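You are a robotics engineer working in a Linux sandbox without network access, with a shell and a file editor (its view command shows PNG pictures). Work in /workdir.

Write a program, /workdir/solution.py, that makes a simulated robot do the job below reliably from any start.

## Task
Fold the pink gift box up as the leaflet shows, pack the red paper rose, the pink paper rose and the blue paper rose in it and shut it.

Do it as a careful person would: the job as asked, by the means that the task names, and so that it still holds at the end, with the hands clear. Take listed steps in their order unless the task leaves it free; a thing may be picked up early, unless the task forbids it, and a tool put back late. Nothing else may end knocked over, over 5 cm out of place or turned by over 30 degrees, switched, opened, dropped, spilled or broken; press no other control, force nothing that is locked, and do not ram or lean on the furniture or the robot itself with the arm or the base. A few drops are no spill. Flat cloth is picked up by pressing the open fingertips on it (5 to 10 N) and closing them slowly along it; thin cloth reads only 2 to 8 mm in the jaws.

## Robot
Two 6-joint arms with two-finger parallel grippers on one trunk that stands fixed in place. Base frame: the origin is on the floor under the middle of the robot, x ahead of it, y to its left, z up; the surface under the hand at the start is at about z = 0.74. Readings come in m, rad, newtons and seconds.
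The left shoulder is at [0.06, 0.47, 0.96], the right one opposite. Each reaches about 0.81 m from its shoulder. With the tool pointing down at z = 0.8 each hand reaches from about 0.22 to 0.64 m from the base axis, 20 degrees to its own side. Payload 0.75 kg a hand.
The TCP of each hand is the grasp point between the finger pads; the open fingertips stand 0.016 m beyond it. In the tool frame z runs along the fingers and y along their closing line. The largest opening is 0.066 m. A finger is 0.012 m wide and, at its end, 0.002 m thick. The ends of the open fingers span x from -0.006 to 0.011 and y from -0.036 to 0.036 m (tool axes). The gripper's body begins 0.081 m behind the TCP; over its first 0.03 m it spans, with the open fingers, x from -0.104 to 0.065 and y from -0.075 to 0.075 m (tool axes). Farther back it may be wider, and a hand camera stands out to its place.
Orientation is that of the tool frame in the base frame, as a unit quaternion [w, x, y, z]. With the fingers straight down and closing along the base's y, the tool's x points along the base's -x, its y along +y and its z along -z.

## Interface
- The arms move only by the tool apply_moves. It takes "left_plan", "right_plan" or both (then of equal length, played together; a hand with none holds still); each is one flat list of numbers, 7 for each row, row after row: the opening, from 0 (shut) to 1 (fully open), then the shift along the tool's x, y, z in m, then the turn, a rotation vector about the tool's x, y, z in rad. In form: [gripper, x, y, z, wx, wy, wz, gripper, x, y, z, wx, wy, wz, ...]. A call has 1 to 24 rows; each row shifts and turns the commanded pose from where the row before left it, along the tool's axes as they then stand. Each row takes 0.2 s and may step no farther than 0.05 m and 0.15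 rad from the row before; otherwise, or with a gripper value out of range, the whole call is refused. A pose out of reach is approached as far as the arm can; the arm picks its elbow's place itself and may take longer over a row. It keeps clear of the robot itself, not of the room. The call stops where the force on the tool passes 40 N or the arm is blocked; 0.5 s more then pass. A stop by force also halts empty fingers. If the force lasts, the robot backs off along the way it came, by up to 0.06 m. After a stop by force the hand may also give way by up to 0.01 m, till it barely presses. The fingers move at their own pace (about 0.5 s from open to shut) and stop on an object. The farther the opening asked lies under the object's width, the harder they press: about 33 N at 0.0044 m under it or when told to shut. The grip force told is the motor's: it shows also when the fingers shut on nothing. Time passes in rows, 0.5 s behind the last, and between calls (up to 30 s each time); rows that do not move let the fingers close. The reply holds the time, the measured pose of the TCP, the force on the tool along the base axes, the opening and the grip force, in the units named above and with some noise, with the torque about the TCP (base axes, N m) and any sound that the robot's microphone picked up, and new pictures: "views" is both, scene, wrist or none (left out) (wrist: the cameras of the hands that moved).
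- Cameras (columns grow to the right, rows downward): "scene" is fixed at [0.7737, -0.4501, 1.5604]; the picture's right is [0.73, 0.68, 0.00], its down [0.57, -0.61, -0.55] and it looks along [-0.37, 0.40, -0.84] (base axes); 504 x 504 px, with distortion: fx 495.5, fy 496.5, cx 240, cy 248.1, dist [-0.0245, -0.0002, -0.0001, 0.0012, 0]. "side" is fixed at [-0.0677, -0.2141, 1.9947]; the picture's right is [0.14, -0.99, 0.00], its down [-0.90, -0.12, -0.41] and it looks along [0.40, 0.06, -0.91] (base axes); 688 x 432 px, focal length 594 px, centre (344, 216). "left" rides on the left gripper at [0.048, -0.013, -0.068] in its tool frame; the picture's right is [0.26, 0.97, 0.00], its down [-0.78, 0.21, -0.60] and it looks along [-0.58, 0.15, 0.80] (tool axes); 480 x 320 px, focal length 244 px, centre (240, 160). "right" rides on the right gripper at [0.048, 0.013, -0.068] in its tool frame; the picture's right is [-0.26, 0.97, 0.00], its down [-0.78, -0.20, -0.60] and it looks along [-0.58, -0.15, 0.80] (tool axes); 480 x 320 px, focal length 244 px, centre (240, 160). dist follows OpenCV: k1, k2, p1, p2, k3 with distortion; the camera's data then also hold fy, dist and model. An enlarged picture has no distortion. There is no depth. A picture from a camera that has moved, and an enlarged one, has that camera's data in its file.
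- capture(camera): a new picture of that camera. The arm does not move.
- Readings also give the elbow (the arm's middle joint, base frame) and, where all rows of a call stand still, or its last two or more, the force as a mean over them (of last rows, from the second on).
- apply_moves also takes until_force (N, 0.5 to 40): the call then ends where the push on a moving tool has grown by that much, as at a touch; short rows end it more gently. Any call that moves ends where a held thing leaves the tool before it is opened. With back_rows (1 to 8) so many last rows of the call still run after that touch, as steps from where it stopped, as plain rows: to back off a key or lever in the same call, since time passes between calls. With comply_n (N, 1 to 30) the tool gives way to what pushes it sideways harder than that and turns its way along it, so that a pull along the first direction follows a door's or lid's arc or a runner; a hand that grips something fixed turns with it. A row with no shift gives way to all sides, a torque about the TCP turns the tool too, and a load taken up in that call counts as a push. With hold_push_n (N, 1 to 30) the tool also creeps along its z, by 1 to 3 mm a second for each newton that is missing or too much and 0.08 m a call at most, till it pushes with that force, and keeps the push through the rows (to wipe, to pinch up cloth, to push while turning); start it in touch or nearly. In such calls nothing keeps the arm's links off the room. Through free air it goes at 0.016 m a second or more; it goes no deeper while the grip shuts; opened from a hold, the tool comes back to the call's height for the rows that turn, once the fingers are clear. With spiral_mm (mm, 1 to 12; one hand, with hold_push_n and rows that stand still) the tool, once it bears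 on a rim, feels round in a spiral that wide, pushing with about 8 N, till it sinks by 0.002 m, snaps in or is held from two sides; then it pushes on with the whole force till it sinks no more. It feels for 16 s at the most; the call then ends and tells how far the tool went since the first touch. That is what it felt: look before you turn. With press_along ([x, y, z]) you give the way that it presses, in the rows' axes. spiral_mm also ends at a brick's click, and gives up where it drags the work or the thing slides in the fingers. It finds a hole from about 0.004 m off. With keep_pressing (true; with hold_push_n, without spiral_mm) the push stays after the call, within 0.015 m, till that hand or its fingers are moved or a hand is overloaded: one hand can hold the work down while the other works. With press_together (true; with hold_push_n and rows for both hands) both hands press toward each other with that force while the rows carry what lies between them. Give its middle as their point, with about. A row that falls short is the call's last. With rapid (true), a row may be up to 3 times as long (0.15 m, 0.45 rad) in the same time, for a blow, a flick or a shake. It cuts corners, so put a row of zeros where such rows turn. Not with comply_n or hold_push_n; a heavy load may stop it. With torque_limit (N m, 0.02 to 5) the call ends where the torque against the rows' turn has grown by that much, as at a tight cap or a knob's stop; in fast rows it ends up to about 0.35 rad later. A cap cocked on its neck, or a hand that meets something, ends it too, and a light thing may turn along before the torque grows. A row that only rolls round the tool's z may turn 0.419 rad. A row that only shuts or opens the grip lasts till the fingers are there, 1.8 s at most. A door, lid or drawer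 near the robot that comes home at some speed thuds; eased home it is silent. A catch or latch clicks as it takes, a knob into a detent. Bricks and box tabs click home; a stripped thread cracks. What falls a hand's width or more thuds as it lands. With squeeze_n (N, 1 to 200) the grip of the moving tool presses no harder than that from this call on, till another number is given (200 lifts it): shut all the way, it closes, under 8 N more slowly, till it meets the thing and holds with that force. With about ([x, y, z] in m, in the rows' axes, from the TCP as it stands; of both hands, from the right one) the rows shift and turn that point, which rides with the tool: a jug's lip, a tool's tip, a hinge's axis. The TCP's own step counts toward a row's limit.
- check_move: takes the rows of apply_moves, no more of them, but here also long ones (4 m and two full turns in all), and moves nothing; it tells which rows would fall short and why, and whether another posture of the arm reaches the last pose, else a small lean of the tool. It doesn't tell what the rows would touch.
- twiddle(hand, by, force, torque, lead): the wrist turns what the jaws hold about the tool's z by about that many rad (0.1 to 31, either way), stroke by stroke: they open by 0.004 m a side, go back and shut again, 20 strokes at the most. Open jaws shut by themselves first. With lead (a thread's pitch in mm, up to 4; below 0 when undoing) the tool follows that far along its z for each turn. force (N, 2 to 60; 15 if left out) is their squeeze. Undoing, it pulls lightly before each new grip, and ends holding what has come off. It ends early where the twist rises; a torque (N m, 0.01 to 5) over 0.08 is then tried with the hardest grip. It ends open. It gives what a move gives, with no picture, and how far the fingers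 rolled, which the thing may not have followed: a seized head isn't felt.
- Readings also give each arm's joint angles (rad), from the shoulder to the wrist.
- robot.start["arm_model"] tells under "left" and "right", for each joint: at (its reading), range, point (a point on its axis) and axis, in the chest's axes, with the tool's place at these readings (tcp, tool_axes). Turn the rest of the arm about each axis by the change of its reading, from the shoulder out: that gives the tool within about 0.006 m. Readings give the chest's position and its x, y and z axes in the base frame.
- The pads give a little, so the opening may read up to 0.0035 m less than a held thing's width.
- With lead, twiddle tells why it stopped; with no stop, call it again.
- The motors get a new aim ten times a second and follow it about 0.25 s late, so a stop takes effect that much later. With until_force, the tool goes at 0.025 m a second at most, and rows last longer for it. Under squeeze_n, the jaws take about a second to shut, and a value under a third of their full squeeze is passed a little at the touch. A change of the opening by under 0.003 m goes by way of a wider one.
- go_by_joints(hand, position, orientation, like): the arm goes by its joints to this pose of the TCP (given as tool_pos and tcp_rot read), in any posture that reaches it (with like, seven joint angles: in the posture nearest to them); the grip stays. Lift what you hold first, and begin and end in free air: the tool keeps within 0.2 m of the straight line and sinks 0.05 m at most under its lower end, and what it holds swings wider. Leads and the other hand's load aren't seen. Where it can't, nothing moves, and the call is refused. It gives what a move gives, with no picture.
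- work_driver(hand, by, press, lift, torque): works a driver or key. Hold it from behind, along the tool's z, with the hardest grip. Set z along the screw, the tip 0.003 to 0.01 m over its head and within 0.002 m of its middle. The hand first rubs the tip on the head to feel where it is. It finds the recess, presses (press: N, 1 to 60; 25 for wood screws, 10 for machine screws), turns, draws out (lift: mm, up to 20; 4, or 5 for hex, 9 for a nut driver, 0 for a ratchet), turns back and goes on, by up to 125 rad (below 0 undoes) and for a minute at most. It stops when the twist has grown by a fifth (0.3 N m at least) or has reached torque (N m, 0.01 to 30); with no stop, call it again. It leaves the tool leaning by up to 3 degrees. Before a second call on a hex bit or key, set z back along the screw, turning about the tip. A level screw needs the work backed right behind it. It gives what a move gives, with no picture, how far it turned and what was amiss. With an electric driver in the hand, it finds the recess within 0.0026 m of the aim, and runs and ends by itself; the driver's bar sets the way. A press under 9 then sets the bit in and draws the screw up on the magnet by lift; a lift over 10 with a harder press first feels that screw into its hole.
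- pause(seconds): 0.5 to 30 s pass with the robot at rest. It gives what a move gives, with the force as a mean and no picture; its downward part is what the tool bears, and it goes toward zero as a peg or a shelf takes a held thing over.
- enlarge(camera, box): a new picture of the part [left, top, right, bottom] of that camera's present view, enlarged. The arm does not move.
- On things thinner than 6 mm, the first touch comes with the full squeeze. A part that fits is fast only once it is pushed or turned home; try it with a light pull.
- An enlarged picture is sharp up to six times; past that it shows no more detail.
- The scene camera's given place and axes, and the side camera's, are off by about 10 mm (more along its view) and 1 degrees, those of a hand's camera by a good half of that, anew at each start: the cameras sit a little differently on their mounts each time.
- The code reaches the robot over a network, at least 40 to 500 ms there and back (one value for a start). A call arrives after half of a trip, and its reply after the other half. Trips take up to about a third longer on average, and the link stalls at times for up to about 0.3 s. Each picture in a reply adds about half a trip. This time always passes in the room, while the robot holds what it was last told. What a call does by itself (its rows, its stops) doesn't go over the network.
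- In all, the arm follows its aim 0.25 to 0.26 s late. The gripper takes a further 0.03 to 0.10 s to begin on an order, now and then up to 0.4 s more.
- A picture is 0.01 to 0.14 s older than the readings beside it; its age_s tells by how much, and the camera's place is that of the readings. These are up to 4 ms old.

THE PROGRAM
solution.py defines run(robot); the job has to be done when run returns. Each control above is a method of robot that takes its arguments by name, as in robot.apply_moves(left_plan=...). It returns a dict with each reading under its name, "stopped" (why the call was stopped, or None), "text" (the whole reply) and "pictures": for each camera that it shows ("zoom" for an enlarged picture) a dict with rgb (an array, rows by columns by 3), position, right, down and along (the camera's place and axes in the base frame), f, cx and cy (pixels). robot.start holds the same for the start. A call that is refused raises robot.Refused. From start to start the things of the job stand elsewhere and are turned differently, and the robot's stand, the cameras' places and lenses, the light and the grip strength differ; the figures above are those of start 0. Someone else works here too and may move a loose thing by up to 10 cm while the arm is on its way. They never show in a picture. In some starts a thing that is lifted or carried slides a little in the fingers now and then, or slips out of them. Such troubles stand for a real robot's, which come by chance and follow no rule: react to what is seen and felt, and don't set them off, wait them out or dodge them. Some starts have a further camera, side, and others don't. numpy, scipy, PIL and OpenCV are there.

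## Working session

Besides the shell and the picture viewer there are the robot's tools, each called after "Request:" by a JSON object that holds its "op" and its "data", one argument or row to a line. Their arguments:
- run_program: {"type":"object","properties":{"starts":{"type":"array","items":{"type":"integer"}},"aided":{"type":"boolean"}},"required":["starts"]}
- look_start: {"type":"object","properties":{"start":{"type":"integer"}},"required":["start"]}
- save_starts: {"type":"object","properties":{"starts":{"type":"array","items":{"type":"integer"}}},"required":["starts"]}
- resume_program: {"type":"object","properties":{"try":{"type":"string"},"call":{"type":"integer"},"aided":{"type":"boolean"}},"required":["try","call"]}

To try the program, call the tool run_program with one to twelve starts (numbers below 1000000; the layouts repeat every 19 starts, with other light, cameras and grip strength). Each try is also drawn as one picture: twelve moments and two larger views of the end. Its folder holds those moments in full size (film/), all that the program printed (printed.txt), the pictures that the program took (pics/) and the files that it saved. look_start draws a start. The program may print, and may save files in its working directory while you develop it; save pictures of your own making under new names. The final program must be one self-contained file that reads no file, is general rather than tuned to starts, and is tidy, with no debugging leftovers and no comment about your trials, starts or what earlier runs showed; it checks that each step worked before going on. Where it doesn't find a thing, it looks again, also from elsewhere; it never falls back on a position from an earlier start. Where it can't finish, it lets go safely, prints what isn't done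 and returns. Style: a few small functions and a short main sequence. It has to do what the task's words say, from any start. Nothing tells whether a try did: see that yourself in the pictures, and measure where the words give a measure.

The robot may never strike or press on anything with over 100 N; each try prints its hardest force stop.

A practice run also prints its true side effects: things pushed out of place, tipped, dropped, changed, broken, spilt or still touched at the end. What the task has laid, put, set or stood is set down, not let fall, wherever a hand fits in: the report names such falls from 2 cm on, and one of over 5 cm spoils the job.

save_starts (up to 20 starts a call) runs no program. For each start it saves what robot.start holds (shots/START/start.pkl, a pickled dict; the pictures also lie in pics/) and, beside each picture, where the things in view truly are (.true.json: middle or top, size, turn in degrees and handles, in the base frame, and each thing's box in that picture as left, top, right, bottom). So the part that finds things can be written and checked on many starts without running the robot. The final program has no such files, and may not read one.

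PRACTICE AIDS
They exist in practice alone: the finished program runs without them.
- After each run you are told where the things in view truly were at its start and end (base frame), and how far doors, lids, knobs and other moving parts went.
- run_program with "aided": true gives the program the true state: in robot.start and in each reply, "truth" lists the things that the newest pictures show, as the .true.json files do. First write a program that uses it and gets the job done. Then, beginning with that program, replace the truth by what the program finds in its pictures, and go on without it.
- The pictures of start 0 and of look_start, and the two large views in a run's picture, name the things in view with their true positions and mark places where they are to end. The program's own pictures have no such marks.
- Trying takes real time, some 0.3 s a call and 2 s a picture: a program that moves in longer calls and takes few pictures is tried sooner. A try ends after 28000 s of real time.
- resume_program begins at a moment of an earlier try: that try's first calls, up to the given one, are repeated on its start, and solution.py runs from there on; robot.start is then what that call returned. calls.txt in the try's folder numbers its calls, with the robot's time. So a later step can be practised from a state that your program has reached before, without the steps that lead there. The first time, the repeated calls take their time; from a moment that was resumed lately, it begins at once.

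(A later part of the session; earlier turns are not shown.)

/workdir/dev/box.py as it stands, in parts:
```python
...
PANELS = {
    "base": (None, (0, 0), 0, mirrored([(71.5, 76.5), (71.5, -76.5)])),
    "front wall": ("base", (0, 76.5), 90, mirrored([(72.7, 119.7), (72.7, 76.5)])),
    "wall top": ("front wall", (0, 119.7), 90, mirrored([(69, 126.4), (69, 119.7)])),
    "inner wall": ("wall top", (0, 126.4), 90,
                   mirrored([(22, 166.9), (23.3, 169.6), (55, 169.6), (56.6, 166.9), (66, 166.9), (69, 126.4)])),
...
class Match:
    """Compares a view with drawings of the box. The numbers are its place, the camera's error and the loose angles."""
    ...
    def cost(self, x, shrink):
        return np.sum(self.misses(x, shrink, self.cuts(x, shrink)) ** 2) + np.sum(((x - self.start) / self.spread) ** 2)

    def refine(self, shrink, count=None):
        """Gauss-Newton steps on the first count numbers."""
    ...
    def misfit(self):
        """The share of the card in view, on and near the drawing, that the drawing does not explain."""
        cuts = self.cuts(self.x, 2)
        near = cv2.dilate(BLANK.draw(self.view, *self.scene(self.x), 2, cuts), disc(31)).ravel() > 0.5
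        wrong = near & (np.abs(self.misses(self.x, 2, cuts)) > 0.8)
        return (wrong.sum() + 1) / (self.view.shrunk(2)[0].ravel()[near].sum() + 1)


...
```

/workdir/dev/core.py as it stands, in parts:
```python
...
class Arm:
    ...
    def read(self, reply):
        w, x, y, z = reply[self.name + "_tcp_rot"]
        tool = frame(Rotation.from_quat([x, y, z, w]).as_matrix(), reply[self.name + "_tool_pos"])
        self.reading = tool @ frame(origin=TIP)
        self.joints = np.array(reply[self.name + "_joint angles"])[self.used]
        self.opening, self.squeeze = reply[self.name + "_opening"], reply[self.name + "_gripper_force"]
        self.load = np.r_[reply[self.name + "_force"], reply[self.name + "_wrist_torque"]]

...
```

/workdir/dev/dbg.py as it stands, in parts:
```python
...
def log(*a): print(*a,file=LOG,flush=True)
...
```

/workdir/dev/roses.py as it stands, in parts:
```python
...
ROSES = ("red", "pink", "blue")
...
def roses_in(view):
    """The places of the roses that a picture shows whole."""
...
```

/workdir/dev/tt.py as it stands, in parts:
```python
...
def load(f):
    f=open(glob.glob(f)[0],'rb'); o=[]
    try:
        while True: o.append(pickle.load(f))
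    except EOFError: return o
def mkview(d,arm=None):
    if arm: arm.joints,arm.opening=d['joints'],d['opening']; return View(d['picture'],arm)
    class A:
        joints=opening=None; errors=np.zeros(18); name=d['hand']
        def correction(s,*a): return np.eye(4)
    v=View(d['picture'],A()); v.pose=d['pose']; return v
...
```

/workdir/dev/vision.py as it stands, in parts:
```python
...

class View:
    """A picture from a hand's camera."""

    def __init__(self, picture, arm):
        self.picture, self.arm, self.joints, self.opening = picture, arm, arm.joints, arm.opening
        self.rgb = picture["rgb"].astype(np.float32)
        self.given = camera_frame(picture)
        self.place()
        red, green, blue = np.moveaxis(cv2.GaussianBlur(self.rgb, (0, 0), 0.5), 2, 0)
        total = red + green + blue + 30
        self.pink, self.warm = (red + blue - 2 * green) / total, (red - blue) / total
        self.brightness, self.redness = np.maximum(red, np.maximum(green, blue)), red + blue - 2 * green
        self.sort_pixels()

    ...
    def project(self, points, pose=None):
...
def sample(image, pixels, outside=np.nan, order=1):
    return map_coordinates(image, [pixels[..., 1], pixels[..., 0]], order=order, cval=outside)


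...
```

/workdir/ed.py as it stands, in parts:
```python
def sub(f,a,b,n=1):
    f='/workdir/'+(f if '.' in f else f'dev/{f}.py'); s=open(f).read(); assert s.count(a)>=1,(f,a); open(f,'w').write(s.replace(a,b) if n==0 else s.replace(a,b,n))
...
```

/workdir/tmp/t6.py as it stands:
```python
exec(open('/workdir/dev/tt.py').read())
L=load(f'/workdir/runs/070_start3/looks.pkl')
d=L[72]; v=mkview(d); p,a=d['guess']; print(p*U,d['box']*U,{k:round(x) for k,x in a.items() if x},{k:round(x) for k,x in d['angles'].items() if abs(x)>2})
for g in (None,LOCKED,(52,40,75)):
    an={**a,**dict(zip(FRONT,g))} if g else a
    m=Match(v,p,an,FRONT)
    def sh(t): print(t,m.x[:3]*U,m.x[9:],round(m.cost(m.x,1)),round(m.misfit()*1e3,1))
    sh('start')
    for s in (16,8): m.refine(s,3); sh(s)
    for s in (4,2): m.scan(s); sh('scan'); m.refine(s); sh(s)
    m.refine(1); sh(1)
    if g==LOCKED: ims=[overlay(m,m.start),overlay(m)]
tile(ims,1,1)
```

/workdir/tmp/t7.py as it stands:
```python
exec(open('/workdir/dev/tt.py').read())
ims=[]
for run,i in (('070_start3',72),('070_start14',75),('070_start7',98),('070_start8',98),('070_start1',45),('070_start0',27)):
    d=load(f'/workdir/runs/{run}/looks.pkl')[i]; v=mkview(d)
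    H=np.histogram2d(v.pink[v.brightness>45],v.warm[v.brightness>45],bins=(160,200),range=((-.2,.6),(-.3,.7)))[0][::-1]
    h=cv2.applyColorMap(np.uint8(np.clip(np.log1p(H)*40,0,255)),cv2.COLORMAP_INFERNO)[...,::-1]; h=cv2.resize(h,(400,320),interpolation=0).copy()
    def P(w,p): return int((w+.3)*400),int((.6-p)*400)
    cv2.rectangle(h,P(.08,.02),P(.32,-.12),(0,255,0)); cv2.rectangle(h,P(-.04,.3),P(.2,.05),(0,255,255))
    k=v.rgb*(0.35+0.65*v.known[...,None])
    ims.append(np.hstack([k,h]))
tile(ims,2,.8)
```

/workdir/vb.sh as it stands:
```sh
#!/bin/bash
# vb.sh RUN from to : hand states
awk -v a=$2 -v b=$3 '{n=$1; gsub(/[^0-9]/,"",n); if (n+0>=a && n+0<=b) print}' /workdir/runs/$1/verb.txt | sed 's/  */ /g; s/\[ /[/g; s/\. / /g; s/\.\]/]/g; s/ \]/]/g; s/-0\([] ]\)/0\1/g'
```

View /workdir/tmp/a.png

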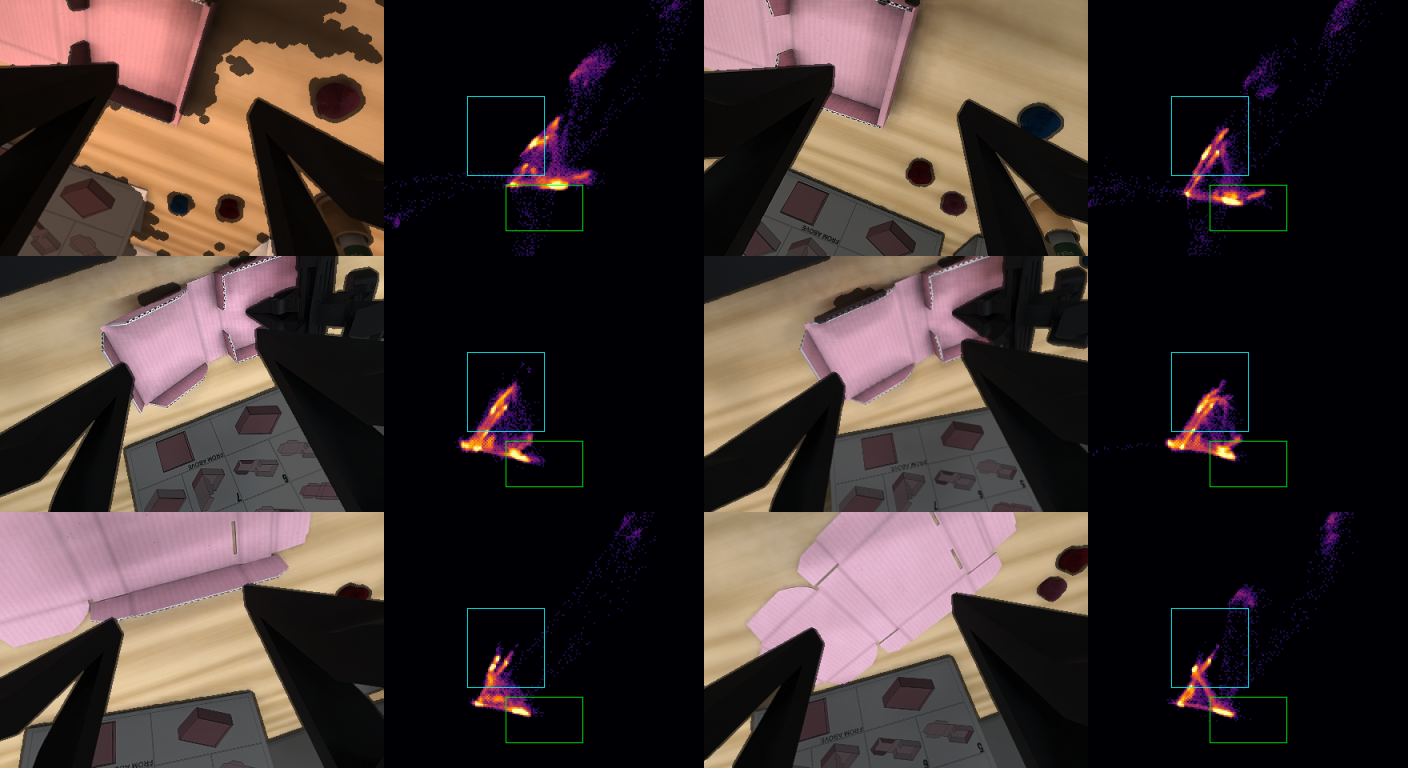

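```bash
cd /workdir && ls shots | tr '\n' ' '; cat > tmp/t8.py <<'E'
exec(open('/workdir/dev/tt.py').read())
def tablecol(rgb):
    p=rgb[::4,::4].reshape(-1,3).astype(float); p=p[p.max(1)>0.5*np.percentile(p.max(1),90)]
    y=(p[:,1]-p[:,2])/p.sum(1); t=np.percentile(y,92)
    return np.median(p[y>t-0.03],0),(y>t-.03).mean()
for run in ('070_start3','070_start14','070_start7','070_start8','070_start1','070_start0'):
    L=load(f'/workdir/runs/{run}/looks.pkl')
    for h in ('left','right'):
        c=np.array([tablecol(d['picture']['rgb'])[0] for d in L if d['hand']==h]); 
        print(run,h,len(c),np.median(c,0),'r/g',np.round(np.percentile(c[:,0]/c[:,1],[0,50,100])*100),'b/g',np.round(np.percentile(c[:,2]/c[:,1],[0,50,100])*100),'g',np.percentile(c[:,1],[0,100]))
import os
for s in sorted(map(int,os.listdir('shots'))):
    st=pickle.load(open(f'shots/{s}/start.pkl','rb'))
    print(s,*[f"{c.astype(int)} {c[0]/c[1]:.2f} {c[2]/c[1]:.2f} {f:.2f} |" for h in ('left','right') for c,f in [tablecol(st['pictures'][h]['rgb'])]])
E
python3 tmp/t8.py
```

```text
0 1 10 11 12 13 14 15 16 17 18 2 3 4 5 6 7 8 9 070_start3 left 39 [184. 129.  81.] r/g [141. 142. 146.] b/g [62. 63. 65.] g [113. 144.]
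070_start3 right 37 [171. 146. 103.] r/g [116. 117. 119.] b/g [69. 71. 72.] g [128. 164.]
070_start14 left 37 [178. 150. 108.] r/g [117. 118. 121.] b/g [71. 72. 73.] g [139. 170.]
070_start14 right 59 [184. 159. 116.] r/g [116. 116. 117.] b/g [72. 73. 74.] g [146. 186.]
070_start7 left 39 [190. 160. 117.] r/g [118. 119. 123.] b/g [72. 73. 75.] g [145. 175.]
070_start7 right 62 [204. 178. 137.] r/g [113. 114. 116.] b/g [75. 77. 78.] g [149. 195.]
070_start8 left 37 [180. 153. 118.] r/g [116. 117. 119.] b/g [76. 77. 78.] g [138. 165.]
070_start8 right 64 [187.5 161.  122. ] r/g [115. 117. 119.] b/g [74. 76. 78.] g [132. 177.]
070_start1 left 25 [214. 183. 142.] r/g [116. 117. 119.] b/g [77. 78. 79.] g [165. 197.]
070_start1 right 22 [208.  181.5 140.5] r/g [114. 115. 116.] b/g [77. 78. 79.] g [156. 195.]
070_start0 left 19 [177. 157. 122.] r/g [111. 112. 118.] b/g [76. 77. 79.] g [134. 180.]
070_start0 right 9 [194. 168. 129.] r/g [113. 115. 115.] b/g [76. 77. 80.] g [160. 177.]
0 [185 163 125] 1.13 0.77 0.52 | [201 176 138] 1.14 0.78 0.31 |
1 [195 166 128] 1.17 0.77 0.65 | [221 192 150] 1.15 0.78 0.40 |
2 [161 135  98] 1.19 0.73 0.63 | [192 159 115] 1.21 0.72 0.46 |
3 [185 130  82] 1.42 0.63 0.62 | [175 149 106] 1.17 0.71 0.35 |
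4 [199 169 130] 1.18 0.77 0.58 | [191 153 109] 1.25 0.71 0.43 |
5 [195 155 116] 1.26 0.75 0.49 | [195 160 116] 1.22 0.72 0.41 |
6 [152 118  81] 1.29 0.69 0.55 | [176 146 103] 1.21 0.71 0.31 |
7 [174 143 105] 1.22 0.73 0.57 | [210 183 140] 1.15 0.77 0.38 |
8 [171 143 110] 1.20 0.77 0.58 | [194 166 126] 1.17 0.76 0.32 |
9 [159 132 101] 1.20 0.77 0.54 | [205 176 135] 1.17 0.77 0.43 |
10 [183 150 105] 1.22 0.70 0.54 | [168 140  99] 1.20 0.71 0.26 |
11 [187 158 115] 1.18 0.73 0.53 | [200 171 124] 1.17 0.73 0.36 |
12 [142 123  92] 1.15 0.75 0.55 | [174 156 121] 1.12 0.78 0.52 |
13 [173 147 107] 1.18 0.73 0.56 | [255 234 171] 1.09 0.73 0.42 |
14 [178 147 106] 1.21 0.72 0.58 | [183 158 115] 1.16 0.73 0.42 |
15 [181 153 111] 1.18 0.73 0.57 | [199 164 116] 1.21 0.71 0.43 |
16 [150 124  90] 1.21 0.73 0.59 | [197 167 125] 1.18 0.75 0.42 |
17 [189 154 111] 1.23 0.72 0.60 | [200 164 118] 1.22 0.72 0.43 |
18 [180 144 100] 1.25 0.69 0.60 | [176 149 108] 1.18 0.72 0.33 |
```

```bash
cd /workdir && cat ed.py && cat > tmp/t9.py <<'E'
exec(open('/workdir/dev/tt.py').read())
for run in sys.argv[1:]:
    L=load(f'/workdir/runs/{run}/looks.pkl'); txt=open(f'/workdir/runs/{run}/log.txt').read()
    ids=[int(i) for i in re.findall(r'see#(\d+)',txt)][::4]; R=[]
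    for i in ids:
        d=L[i]; v=mkview(d); ang={**dict.fromkeys(PANELS,0.),**{k:(0 if np.isnan(a) else a) for k,a in d['angles'].items()}}
        m=Match(v,d['box'],ang,[]); m.refine(4); m.refine(2); m.refine(1)
        R.append([m.misfit()*1e3,m.cost(m.x,1),v.known.mean()*100,*(m.x[:3]-d['box'])*U])
    R=np.array(R); print(run,len(R),'mean',R.mean(0),'max',R[:,:2].max(0),'sd',R[:,3:].std(0))
E
python3 tmp/t9.py 070_start3 070_start7 070_start1 070_start8
python3 - <<'E'
from ed import *
sub('vision','''class View:''','''def balanced(rgb):
    """The picture without its camera's colour cast: the table, the yellowest part of it, gets its usual colour."""
    pixels = rgb[::4, ::4].reshape(-1, 3).astype(float)
    pixels = pixels[pixels.max(axis=1) > 0.5 * np.percentile(pixels.max(axis=1), 90)]
    yellow = (pixels[:, 1] - pixels[:, 2]) / pixels.sum(axis=1)
    return np.float32(rgb * [193.0, 165, 124] / np.median(pixels[yellow > np.percentile(yellow, 92) - 0.03], axis=0))


class View:''')
sub('vision','picture["rgb"].astype(np.float32)','balanced(picture["rgb"])')
E
python3 tmp/t9.py 070_start3 070_start7 070_start1 070_start8; python3 tmp/t7.py
```

```text
def sub(f,a,b,n=1):
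    f='/workdir/'+(f if '.' in f else f'dev/{f}.py'); s=open(f).read(); assert s.count(a)>=1,(f,a); open(f,'w').write(s.replace(a,b) if n==0 else s.replace(a,b,n))
def cut(f,a,b,new):
    """replace from a up to (not including) b"""
    f='/workdir/'+(f if '.' in f else f'dev/{f}.py'); s=open(f).read(); i=s.index(a); j=s.index(b,i+1) if b else len(s); open(f,'w').write(s[:i]+new+s[j:])
070_start3 9 mean [ 0.1 57.1 52.9  8.5 -4.7 -0.7] max [ 0.2 92.4] sd [0.8 1.8 0.4]
070_start7 16 mean [ 0.6 98.4 52.3  4.3 -0.3  0.2] max [  4.2 319.4] sd [1.2 1.1 0.3]
070_start1 2 mean [ 0.4 84.4 55.2  4.4 -1.1  0. ] max [ 0.7 87. ] sd [2.7 1.1 0.4]
070_start8 16 mean [ 0.1 79.3 54.7 -0.3  2.4  0.2] max [  0.2 129.5] sd [1.2 1.2 0.2]
070_start3 9 mean [ 0.1 66.2 57.1  9.  -4.8 -0.8] max [ 0.1 91.3] sd [0.8 2.1 0.4]
070_start7 16 mean [ 0.6 99.2 52.3  4.3 -0.2  0.2] max [  4.4 310.1] sd [1.3 1.1 0.3]
070_start1 2 mean [ 0.4 82.8 55.3  4.  -0.7  0.1] max [ 0.7 89.5] sd [1.9 0.6 0.3]
070_start8 16 mean [ 0.1 80.2 54.8 -0.2  2.5  0.2] max [  0.2 127.8] sd [1.1 1.  0.2]
```

View /workdir/tmp/a.png

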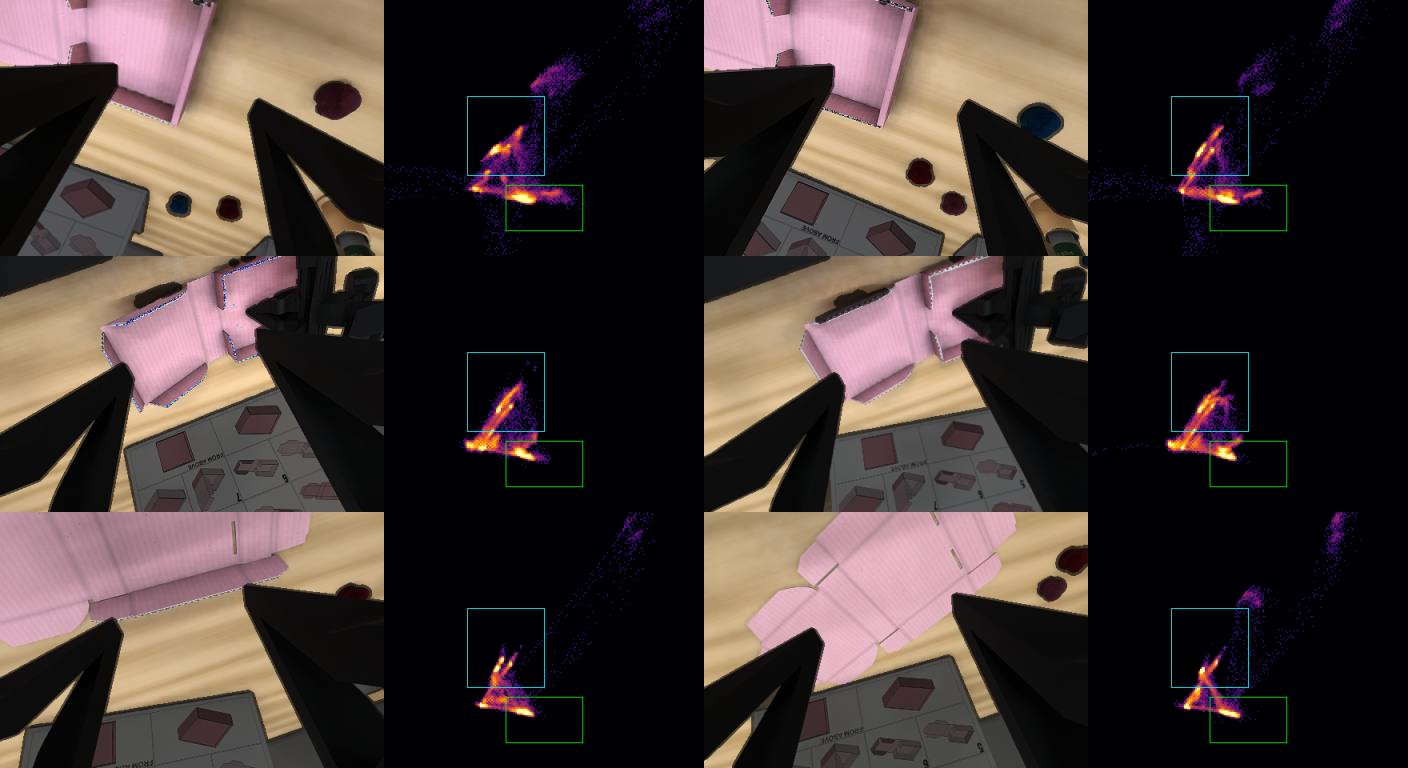

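```bash
cd /workdir && python3 tmp/t6.py | grep -A0 "^1 \|start"; cat > tmp/t10.py <<'E'
exec(open('/workdir/dev/tt.py').read())
for run in sys.argv[1:]:
    L=load(f'/workdir/runs/{run}/looks.pkl'); out={c:[] for c in ROSES}; bad=[]; col={c:[] for c in ROSES}
    for i,d in enumerate(L):
        if d['hand']!='left' or i<10: continue
        v=mkview(d)
        for c,p in roses_in(v).items():
            e=min([np.linalg.norm(p-t[:2]) for t in d['roses']]+[9])*1e3; out[c].append(e)
            if e>16: bad.append((i,c,np.round(p*1e3),round(e)))
            else:
                g=np.array([[*p+[a,b],.754] for a in np.linspace(-.01,.01,5) for b in np.linspace(-.01,.01,5)]); px=v.project(g)
                col[c].append([np.nanpercentile(sample(im,px),[10,90]) for im in (v.pink,v.warm)])
    print(run,{c:(len(e),round(np.median(e)) if e else None) for c,e in out.items()},bad[:4],{c:np.round(np.median(x,0).ravel()*100).astype(int).tolist() for c,x in col.items() if x})
E
python3 tmp/t10.py 070_start{3,7,1,8,0,14} 069_start{4,12}
```

```text
start [335.9 -52.4  -1.9] [39.   8.1 41. ] 6068 255.1
--
1 [327.2 -77.7  -1.4] [ 53.4   7.4 104.9] 185 4.3
start [335.9 -52.4  -1.9] [90. 81. 99.] 324 10.3
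--
1 [332.7 -52.6  -1.5] [ 83.1  11.4 107.3] 49 0.1
start [335.9 -52.4  -1.9] [52. 40. 75.] 3810 165.2
--
1 [331.8 -73.3  -1. ] [54.1 24.1 89.7] 138 2.4
070_start3 {'red': (26, 14), 'pink': (16, 13), 'blue': (24, 14)} [] {'red': [57, 65, 53, 61], 'pink': [35, 41, 20, 30], 'blue': [-2, 5, -49, -39]}
070_start7 {'red': (15, 4), 'pink': (10, 4), 'blue': (11, 3)} [] {'red': [51, 60, 48, 54], 'pink': [36, 42, 19, 25], 'blue': [3, 7, -51, -47]}
070_start1 {'red': (11, 4), 'pink': (6, 4), 'blue': (11, 3)} [] {'red': [55, 61, 45, 51], 'pink': [35, 42, 20, 26], 'blue': [-4, 2, -48, -35]}
070_start8 {'red': (24, 3), 'pink': (8, 3), 'blue': (14, 3)} [] {'red': [57, 64, 47, 52], 'pink': [36, 43, 19, 25], 'blue': [3, 10, -54, -48]}
070_start0 {'red': (8, 6), 'pink': (6, 5), 'blue': (9, 3)} [] {'red': [56, 63, 45, 54], 'pink': [35, 45, 19, 27], 'blue': [-1, 4, -52, -42]}
070_start14 {'red': (23, 5), 'pink': (20, 3), 'blue': (6, 5)} [] {'red': [55, 64, 48, 55], 'pink': [34, 42, 21, 26], 'blue': [3, 8, -53, -46]}
069_start4 {'red': (11, 4), 'pink': (10, 5), 'blue': (16, 5)} [(10, 'red', array([341.,  90.]), 21), (10, 'blue', array([553., -32.]), 24), (11, 'pink', array([515.,  49.]), 24), (11, 'blue', array([556., -27.]), 23)] {'red': [54, 64, 46, 54], 'pink': [35, 41, 18, 24], 'blue': [0, 5, -50, -42]}
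069_start12 {'red': (3, 4), 'pink': (11, 1), 'blue': (6, 2)} [] {'red': [53, 64, 44, 55], 'pink': [35, 42, 18, 24], 'blue': [0, 5, -51, -42]}
```

```bash
cd /workdir && ./vb.sh 070_start7 566 701 | grep -v "r:\[" | awk 'NR<200' | cut -c1-150 | sed 's/ l:/ /' | grep "iw=\|wt=\|>" | head -70
```

```text
>[569] fold_pass [90, 44, 0, 148, 23]
[576] [0 138.3 1.4] m[0 3 0] F[-5 9 26] op60.1,9N | wt=1 [331 -53 1]
[578] [0 138.4 2.1] m[0 3 0] F[-6 8 27] op60.0,9N | iw=1 [331 -53 1]
[579] [0 138.2 4] m[0 3 0] F[-5 9 26] op60.2,9N | wt=4 iw=3 [331 -53 1]
[580] [0.1 138.1 6.1] m[0 3 0] F[-5 8 26] op59.7,8N | wt=7 iw=6 [331 -53 1]
[581] [0.3 137.2 8.2] m[0 3 0] F[-5 9 27] op59.5,11N | wt=10 iw=10 [331 -53 1]
[582] [0.1 135.5 11.9] m[0 0 0] F[2 -5 2] op53.4,0N | wt=0 iw=0 [331 -54 1]
>[593] fold_pass [90, 44, 0, 148, 23]
[600] [0.8 140 0.3] m[1 6 -1] F[-5 9 24] op56.1,9N | wt=1 [333 -57 1]
[602] [1.1 139.9 1.2] m[1 6 -1] F[-4 6 23] op56.2,9N | iw=1 [333 -57 1]
[603] [1 140.1 1.6] m[1 6 -1] F[-5 7 23] op56.2,8N | wt=3 [333 -57 1]
[604] [1 139.5 3.7] m[1 6 -1] F[-3 6 22] op56.1,8N | wt=5 iw=5 [333 -57 1]
[605] [0.8 139 6.2] m[1 6 -1] F[-3 6 22] op55.7,7N | wt=8 iw=8 [333 -57 1]
[606] [1.1 137.3 10.9] m[1 6 -1] F[-5 9 23] op54.8,12N | wt=14 iw=15 [333 -57 1]
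[607] [1.7 135.7 12.1] m[2 5 -2] F[0 3 20] op48.6,0N | wt=2 iw=3 [334 -60 1]
>[614] drag []
>[636] fold_pass [90, 44, 4, 148, 23]
[642] [-0.9 138.5 0.4] m[-1 3 -1] F[-2 3 20] op59.2,7N | iw=4 [327 -49 0]
[645] [-0.9 138.2 1.3] m[-1 3 -1] F[-2 2 22] op59.2,11N | iw=5 [327 -49 0]
[646] [-0.9 138.1 2.8] m[-1 3 -1] F[-1 1 19] op59.3,11N | wt=5 iw=8 [327 -49 0]
[647] [-0.8 137.8 4.9] m[-1 3 -1] F[-1 2 21] op58.9,10N | wt=7 iw=10 [327 -49 0]
[648] [-0.9 137.2 7.3] m[-1 3 -1] F[0 2 21] op58.0,8N | wt=10 iw=13 [327 -49 0]
[649] [-0.7 135.1 11.7] m[-1 3 -1] F[-2 5 22] op56.9,10N | wt=16 iw=21 [327 -49 0]
[650] [-1.2 136 13.3] m[-1 5 -1] F[-3 6 23] op52.7,0N | Ns=92 NF=89 wt=2 iw=6 [327 -51 0]
>[658] fold_pass [90, 44, 6, 148, 23]
[666] [2.6 139.3 0.8] m[3 4 -1] F[-5 9 24] op59.5,11N | iw=8 [328 -51 0]
[668] [2.9 139.1 2.8] m[3 4 -1] F[-3 5 21] op59.1,11N | wt=5 iw=11 [328 -51 0]
[669] [2.7 138.9 4.9] m[3 5 -1] F[-3 4 22] op58.8,10N | wt=7 iw=14 [328 -51 0]
[670] [2.7 138.2 7.1] m[3 4 -1] F[-2 6 21] op58.0,8N | wt=10 iw=17 [328 -51 0]
[671] [2.8 135.8 11.3] m[3 4 -1] F[-3 7 22] op56.6,10N | wt=14 iw=25 [328 -51 0]
[672] [2.6 136 13.2] m[0 0 0] F[1 -2 5] op52.7,1N | Fs=91 FF=84 iw=30 [329 -52 0]
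[673] [3.3 134.3 12.5] m[3 4 -1] F[2 1 18] op52.7,1N | iw=27 [329 -55 0]
[674] [4.1 134.1 14.4] m[4 -1 -2] F[6 -8 5] op65.7,0N | wt=2 iw=10 [331 -61 1]
>[683] fold_pass [90, 44, 11, 148, 23]
[691] [-0.2 135.5 12.4] m[0 0 0] F[2 -3 5] op52.3,0N | wt=4 iw=12 [331 -65 1]
```

```bash
cd /workdir && ./vb.sh 070_start7 566 587 | cut -c1-150; ./vb.sh 070_start7 681 698 | cut -c1-150
```

```text
>[569] fold_pass [90, 44, 0, 148, 23]
[571] l:[2.2 137.1 168.1] m[2 -1 0] F[-3 5 0] op65.7,0N | bw=0 [331 -54 1]
[572] l:[-2.5 138.5 52.3] m[-2 0 1] F[0 0 1] op65.7,0N | [331 -54 1]
[573] l:[-1.4 138.8 9.9] m[-1 0 2] F[0 1 2] op65.7,0N | [331 -54 1]
[574] l:[0 139.3 1.3] m[0 1 0] F[-4 6 26] op66.1,1N | [331 -54 1]
[575] l:[-0.1 138.3 1.2] m[0 2 0] F[-5 8 23] op60.1,9N | [331 -53 1]
[576] l:[0 138.3 1.4] m[0 3 0] F[-5 9 26] op60.1,9N | wt=1 [331 -53 1]
[577] l:[0.1 138.5 1.8] m[0 3 0] F[-7 9 26] op60.0,9N | [331 -53 1]
[578] l:[0 138.4 2.1] m[0 3 0] F[-6 8 27] op60.0,9N | iw=1 [331 -53 1]
[579] l:[0 138.2 4] m[0 3 0] F[-5 9 26] op60.2,9N | wt=4 iw=3 [331 -53 1]
[580] l:[0.1 138.1 6.1] m[0 3 0] F[-5 8 26] op59.7,8N | wt=7 iw=6 [331 -53 1]
[581] l:[0.3 137.2 8.2] m[0 3 0] F[-5 9 27] op59.5,11N | wt=10 iw=10 [331 -53 1]
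[582] l:[0.1 135.5 11.9] m[0 0 0] F[2 -5 2] op53.4,0N | wt=0 iw=0 [331 -54 1]
[583] l:[0.3 135.1 11.3] m[0 2 -1] F[2 -3 18] op52.3,0N | [331 -54 1]
[584] l:[2.4 135.5 13.5] m[2 -1 0] F[4 -7 7] op65.9,0N | [333 -59 1]
[585] l:[5 136.7 59] m[5 -2 6] F[3 -6 -2] op66.1,0N | [333 -58 1]
>[683] fold_pass [90, 44, 11, 148, 23]
[685] l:[0.2 138.7 163.6] m[0 2 -1] F[-3 5 -1] op66.0,0N | [331 -61 1]
[686] l:[-2.1 138.5 55] m[-2 1 3] F[1 0 2] op66.0,0N | [331 -61 1]
[687] l:[-0.2 137.3 7.6] m[0 0 -1] F[-2 3 1] op66.0,0N | [331 -61 1]
[688] l:[-0.5 138 0.9] m[0 1 -1] F[1 -1 22] op66.0,0N | [331 -61 1]
[689] l:[-0.8 136.6 1] m[-1 2 -1] F[-4 6 23] op60.7,6N | [331 -59 1]
[690] l:[-0.9 136.6 1.1] m[-1 2 -1] F[-3 7 23] op60.7,6N | [331 -59 1]
[691] l:[-0.2 135.5 12.4] m[0 0 0] F[2 -3 5] op52.3,0N | wt=4 iw=12 [331 -65 1]
[692] l:[0.9 130.5 11.5] m[1 0 -2] F[-1 3 21] op50.8,0N | [332 -68 1]
[693] w l:[1.1 130.4 11.6] m[1 0 -2] F[-2 4 21] op50.9,0N | [332 -69 1]
[694] l:[2.5 129.7 13.9] m[2 -5 -2] F[5 -9 7] op65.4,0N | [334 -76 0]
[695] l:[3.9 132 58.6] m[4 -5 6] F[4 -6 -3] op65.5,0N | [333 -75 1]
```

```bash
cd /workdir && grep -n "park" dev/{core,cal,roses,moves,steps,dbg}.py dry.py | cut -c1-150 && sed -n '/^def calibrate/,/^def observe/p' dev/cal.py && cat dry.py
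```

```text
dev/core.py:370:    def park(self, hand):
dev/cal.py:129:        rig.park(hand)
dev/cal.py:139:        rig.park(hand)
dev/roses.py:72:    rig.park("right")
dev/roses.py:187:        rig.park("left")
dev/roses.py:189:    rig.park("right")
dev/roses.py:203:            return rig.park("left")
dev/moves.py:21:        rig.park("left")
dev/moves.py:30:    rig.park("left")
dev/steps.py:33:        rig.park("right")
dev/steps.py:48:            rig.park("right")
dev/steps.py:58:    rig.park(worker)
dev/steps.py:83:            rig.park("left")
dev/steps.py:92:            rig.park("right")
dev/steps.py:99:    rig.park("right")
dev/steps.py:109:            rig.park("right")
dev/steps.py:142:        rig.park("right")
dev/dbg.py:117:        for hand in HANDS: rig.park(hand)
dev/dbg.py:129:    yield 'end',lambda: [rig.park(h) for h in HANDS]
dry.py:62:for h in HANDS: STEP[0]='park'; rig.park(h)
def calibrate(rig, box):
    """Learns from pictures of the flat blank where the hands truly are. Gives the pictures, or None."""
    views = []
    for hand, sign in HANDS.items():
        for y, distance, forward, aside, spin in CALIBRATION_VIEWS:
            point = carry(box.pose, [0, (sign * y - 30) * MM, 0])
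            try:
                views.append(rig.look(hand, point, distance, (forward, sign * aside), -sign * spin, least=0.125))
            except Failed:
                continue
        rig.park(hand)
    return views if fit_arms(rig, box, views) else None


def find_blank(rig):
    """Finds the flat blank and calibrates the arms on it. Gives the box and the pictures."""
    for hand, point in (("right", (0.37, -0.15)), ("left", (0.4, -0.05)), ("right", (0.3, -0.25)), ("right", (0.45, -0.1))):
        box = Box(np.r_[point, 0])
        match = Match(rig.look(hand, point, 440, (5, 10 * HANDS[hand])), box.place, box.angles, [], (0.02, 0.01))
        box.place = match.search().solve(finest=2).x[:3]
        rig.park(hand)
        if match.misfit() < 0.15 and (views := calibrate(rig, box)):
            return box, views
    raise Failed("the flat box was not found")


def observe(rig, box, hand, point, loose=(), distance=270, guesses=()):
"""dry.py [dx dy dtheta]: all folding steps on a purely kinematic stand-in; reports reach errors and clearance to glue/pompom places."""
import sys,pickle,numpy as np
for p in open('/workdir/dev/PARTS').read().split(): exec(open('/workdir/'+p).read())
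start=pickle.load(open('/workdir/shots/1/start.pkl','rb')); OFF=np.array([float(x) for x in sys.argv[1:4]] or [0,0,0])*[1e-3,1e-3,1/57.3]
GLUE=[(.42,.175),(.46,.175)]; worst={}; STEP=['']; INFO=['']
class R:
    class Refused(Exception): pass
    def __init__(s): s.a={h:Arm(start,h) for h in HANDS}; s.start=start; s.t=0
    def reply(s):
        r=dict(start,stopped=None,text='')
        for h,a in s.a.items():
            t=a.aim@frame(origin=-TIP); x,y,z,w=Rotation.from_matrix(t[:3,:3]).as_quat(); q=np.zeros(7); q[a.used]=a.joints
            r.update({h+'_tool_pos':t[:3,3],h+'_tcp_rot':[w,x,y,z],h+'_joint angles':q,h+'_opening':a.grip*.066,h+'_gripper_force':5})
        return r
    def apply_moves(s,left_plan=None,right_plan=None,**k):
        s.t+=.7+len(left_plan or right_plan)/35
        for h,p in (('left',left_plan),('right',right_plan)):
            if p is None: continue
            a=s.a[h]
            for r in np.reshape(p,(-1,7)):
                assert np.linalg.norm(r[1:4])<=.05 and np.linalg.norm(r[4:])<=.15,r
                a.aim=a.aim@frame(origin=-TIP)@frame(turn(r[4:]),r[1:4])@frame(origin=TIP); a.grip=r[0]
                q=a.solve(a.aim,a.joints)
                if q is None: print('aim out of reach',STEP,h,a.aim[:3,3])
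                else: a.joints=q
        return s.reply()
    def go_by_joints(s,**k): return s.reply()
    def pause(s,seconds): s.t+=seconds; return s.reply()
    def capture(s,camera): return dict(pictures=start['pictures'])
def View(*a): return None
oldrow=Arm.row; GOAL={}
def note(k,d):
    if d<worst.get(k,(9,))[0]: worst[k]=(d,STEP[0]+' '+INFO[0])
def row(a,pose,grip,push):
    r=oldrow(a,pose,grip,push); B=HAND_BALLS.copy(); B[[0,1,4,5],1]-=np.sign(B[[0,1,4,5],1])*.033*(1-grip); P=carry(pose,B[:,:3]); GOAL[a.name]=P; INFO[0]=f'{a.name} {np.round((pose[:3,3]-[0,0,.74])*1e3)} z{np.round(pose[:3,2],1)} x{np.round(pose[:3,0],1)} g{grip:.1f}'
    for g in GLUE:
        for n,c,rad,top in (('glue',g,.015,.854),('pom',np.add(g,(-.13,.025)),.024,.765)):
            note((n,g,STEP[0]),(np.hypot(np.maximum(np.linalg.norm(P[:,:2]-c,axis=1)-rad,0),np.maximum(P[:,2]-top,0))-B[:,3]).min())
    if len(GOAL)==2: note(('hands',STEP[0].split()[0]),(np.linalg.norm(GOAL['left'][:,None]-GOAL['right'],axis=2)-B[:,3]-B[:,3,None]).min())
    note('q5',abs(a.planned[4])/57.3*57.3/17.45)
    return r
Arm.row=row
TR=dict.fromkeys(EARS,-42)
def observe(rig,box,hand,point,loose=(),distance=270,guesses=()):
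    rig.look(hand,carry(box.pose,np.r_[point,0]*MM),distance,(0,12*HANDS[hand])); box.angles.update({k:np.float64(TR.get(k,0)) for k in loose})
def after(name,f):
    old=globals()[name]
    def new(*a,**k): base=STEP[0]; STEP[0]=base+' '+name; old(*a,**k); f(*a); STEP[0]=base
    globals()[name]=new
NAME=['']
after('fold_pass',lambda rig,h,hi,sp,d,st,top,r: TR.update({NAME[0]:{0:20,20:55,55:92}[int(st)] if NAME[0]!='flap' or st==0 else 60}))
after('fold_ear',lambda rig,h,box,s,e,st: TR.update({f"{'far' if s>0 else 'near'} {'front' if e>0 else 'back'} ear":85}))
after('raise_front',lambda *a: TR.update(zip(FRONT,(40,8,41)))); after('lock_front',lambda *a: TR.update(zip(FRONT,LOCKED)))
after('lift_lid',lambda *a: TR.update({'back wall':40})); after('tuck_flap',lambda *a: TR.update({'back wall':88,'lid':92}))
after('drag',lambda rig,box,t: setattr(box,'place',box.place+OFF*[1,1,.1]))
rig=Rig(R()); box=Box(SIDES_PLACE+OFF)
def do(name,f,*a):
    STEP[0]=name.replace(' ','_'); NAME[0]=name; t=rig.robot.t
    try: f(rig,box,*a)
    except Failed as e: print('FAILED',STEP,e)
    len(sys.argv)>1 or print(name,round(rig.robot.t-t),end='; ')
for h in HANDS: STEP[0]='park'; rig.park(h)
for n in ('far side','near side'): do(n,raise_panel,n,SIDES_PLACE)
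for e in ('back','front'): do(e+' ears',fold_ears,e)
do('inner wall',fold_front)
for n in ('far wing','near wing','flap'): do(n,raise_panel,n,WINGS_PLACE)
do('back wall',raise_back_wall); do('shut',shut_lid); print()
for k,(d,s) in worst.items():
    if d<(.03 if len(sys.argv)<2 else .012) and (len(sys.argv)<2 or k=='q5'): print(k,round(d*1e3),s)
```

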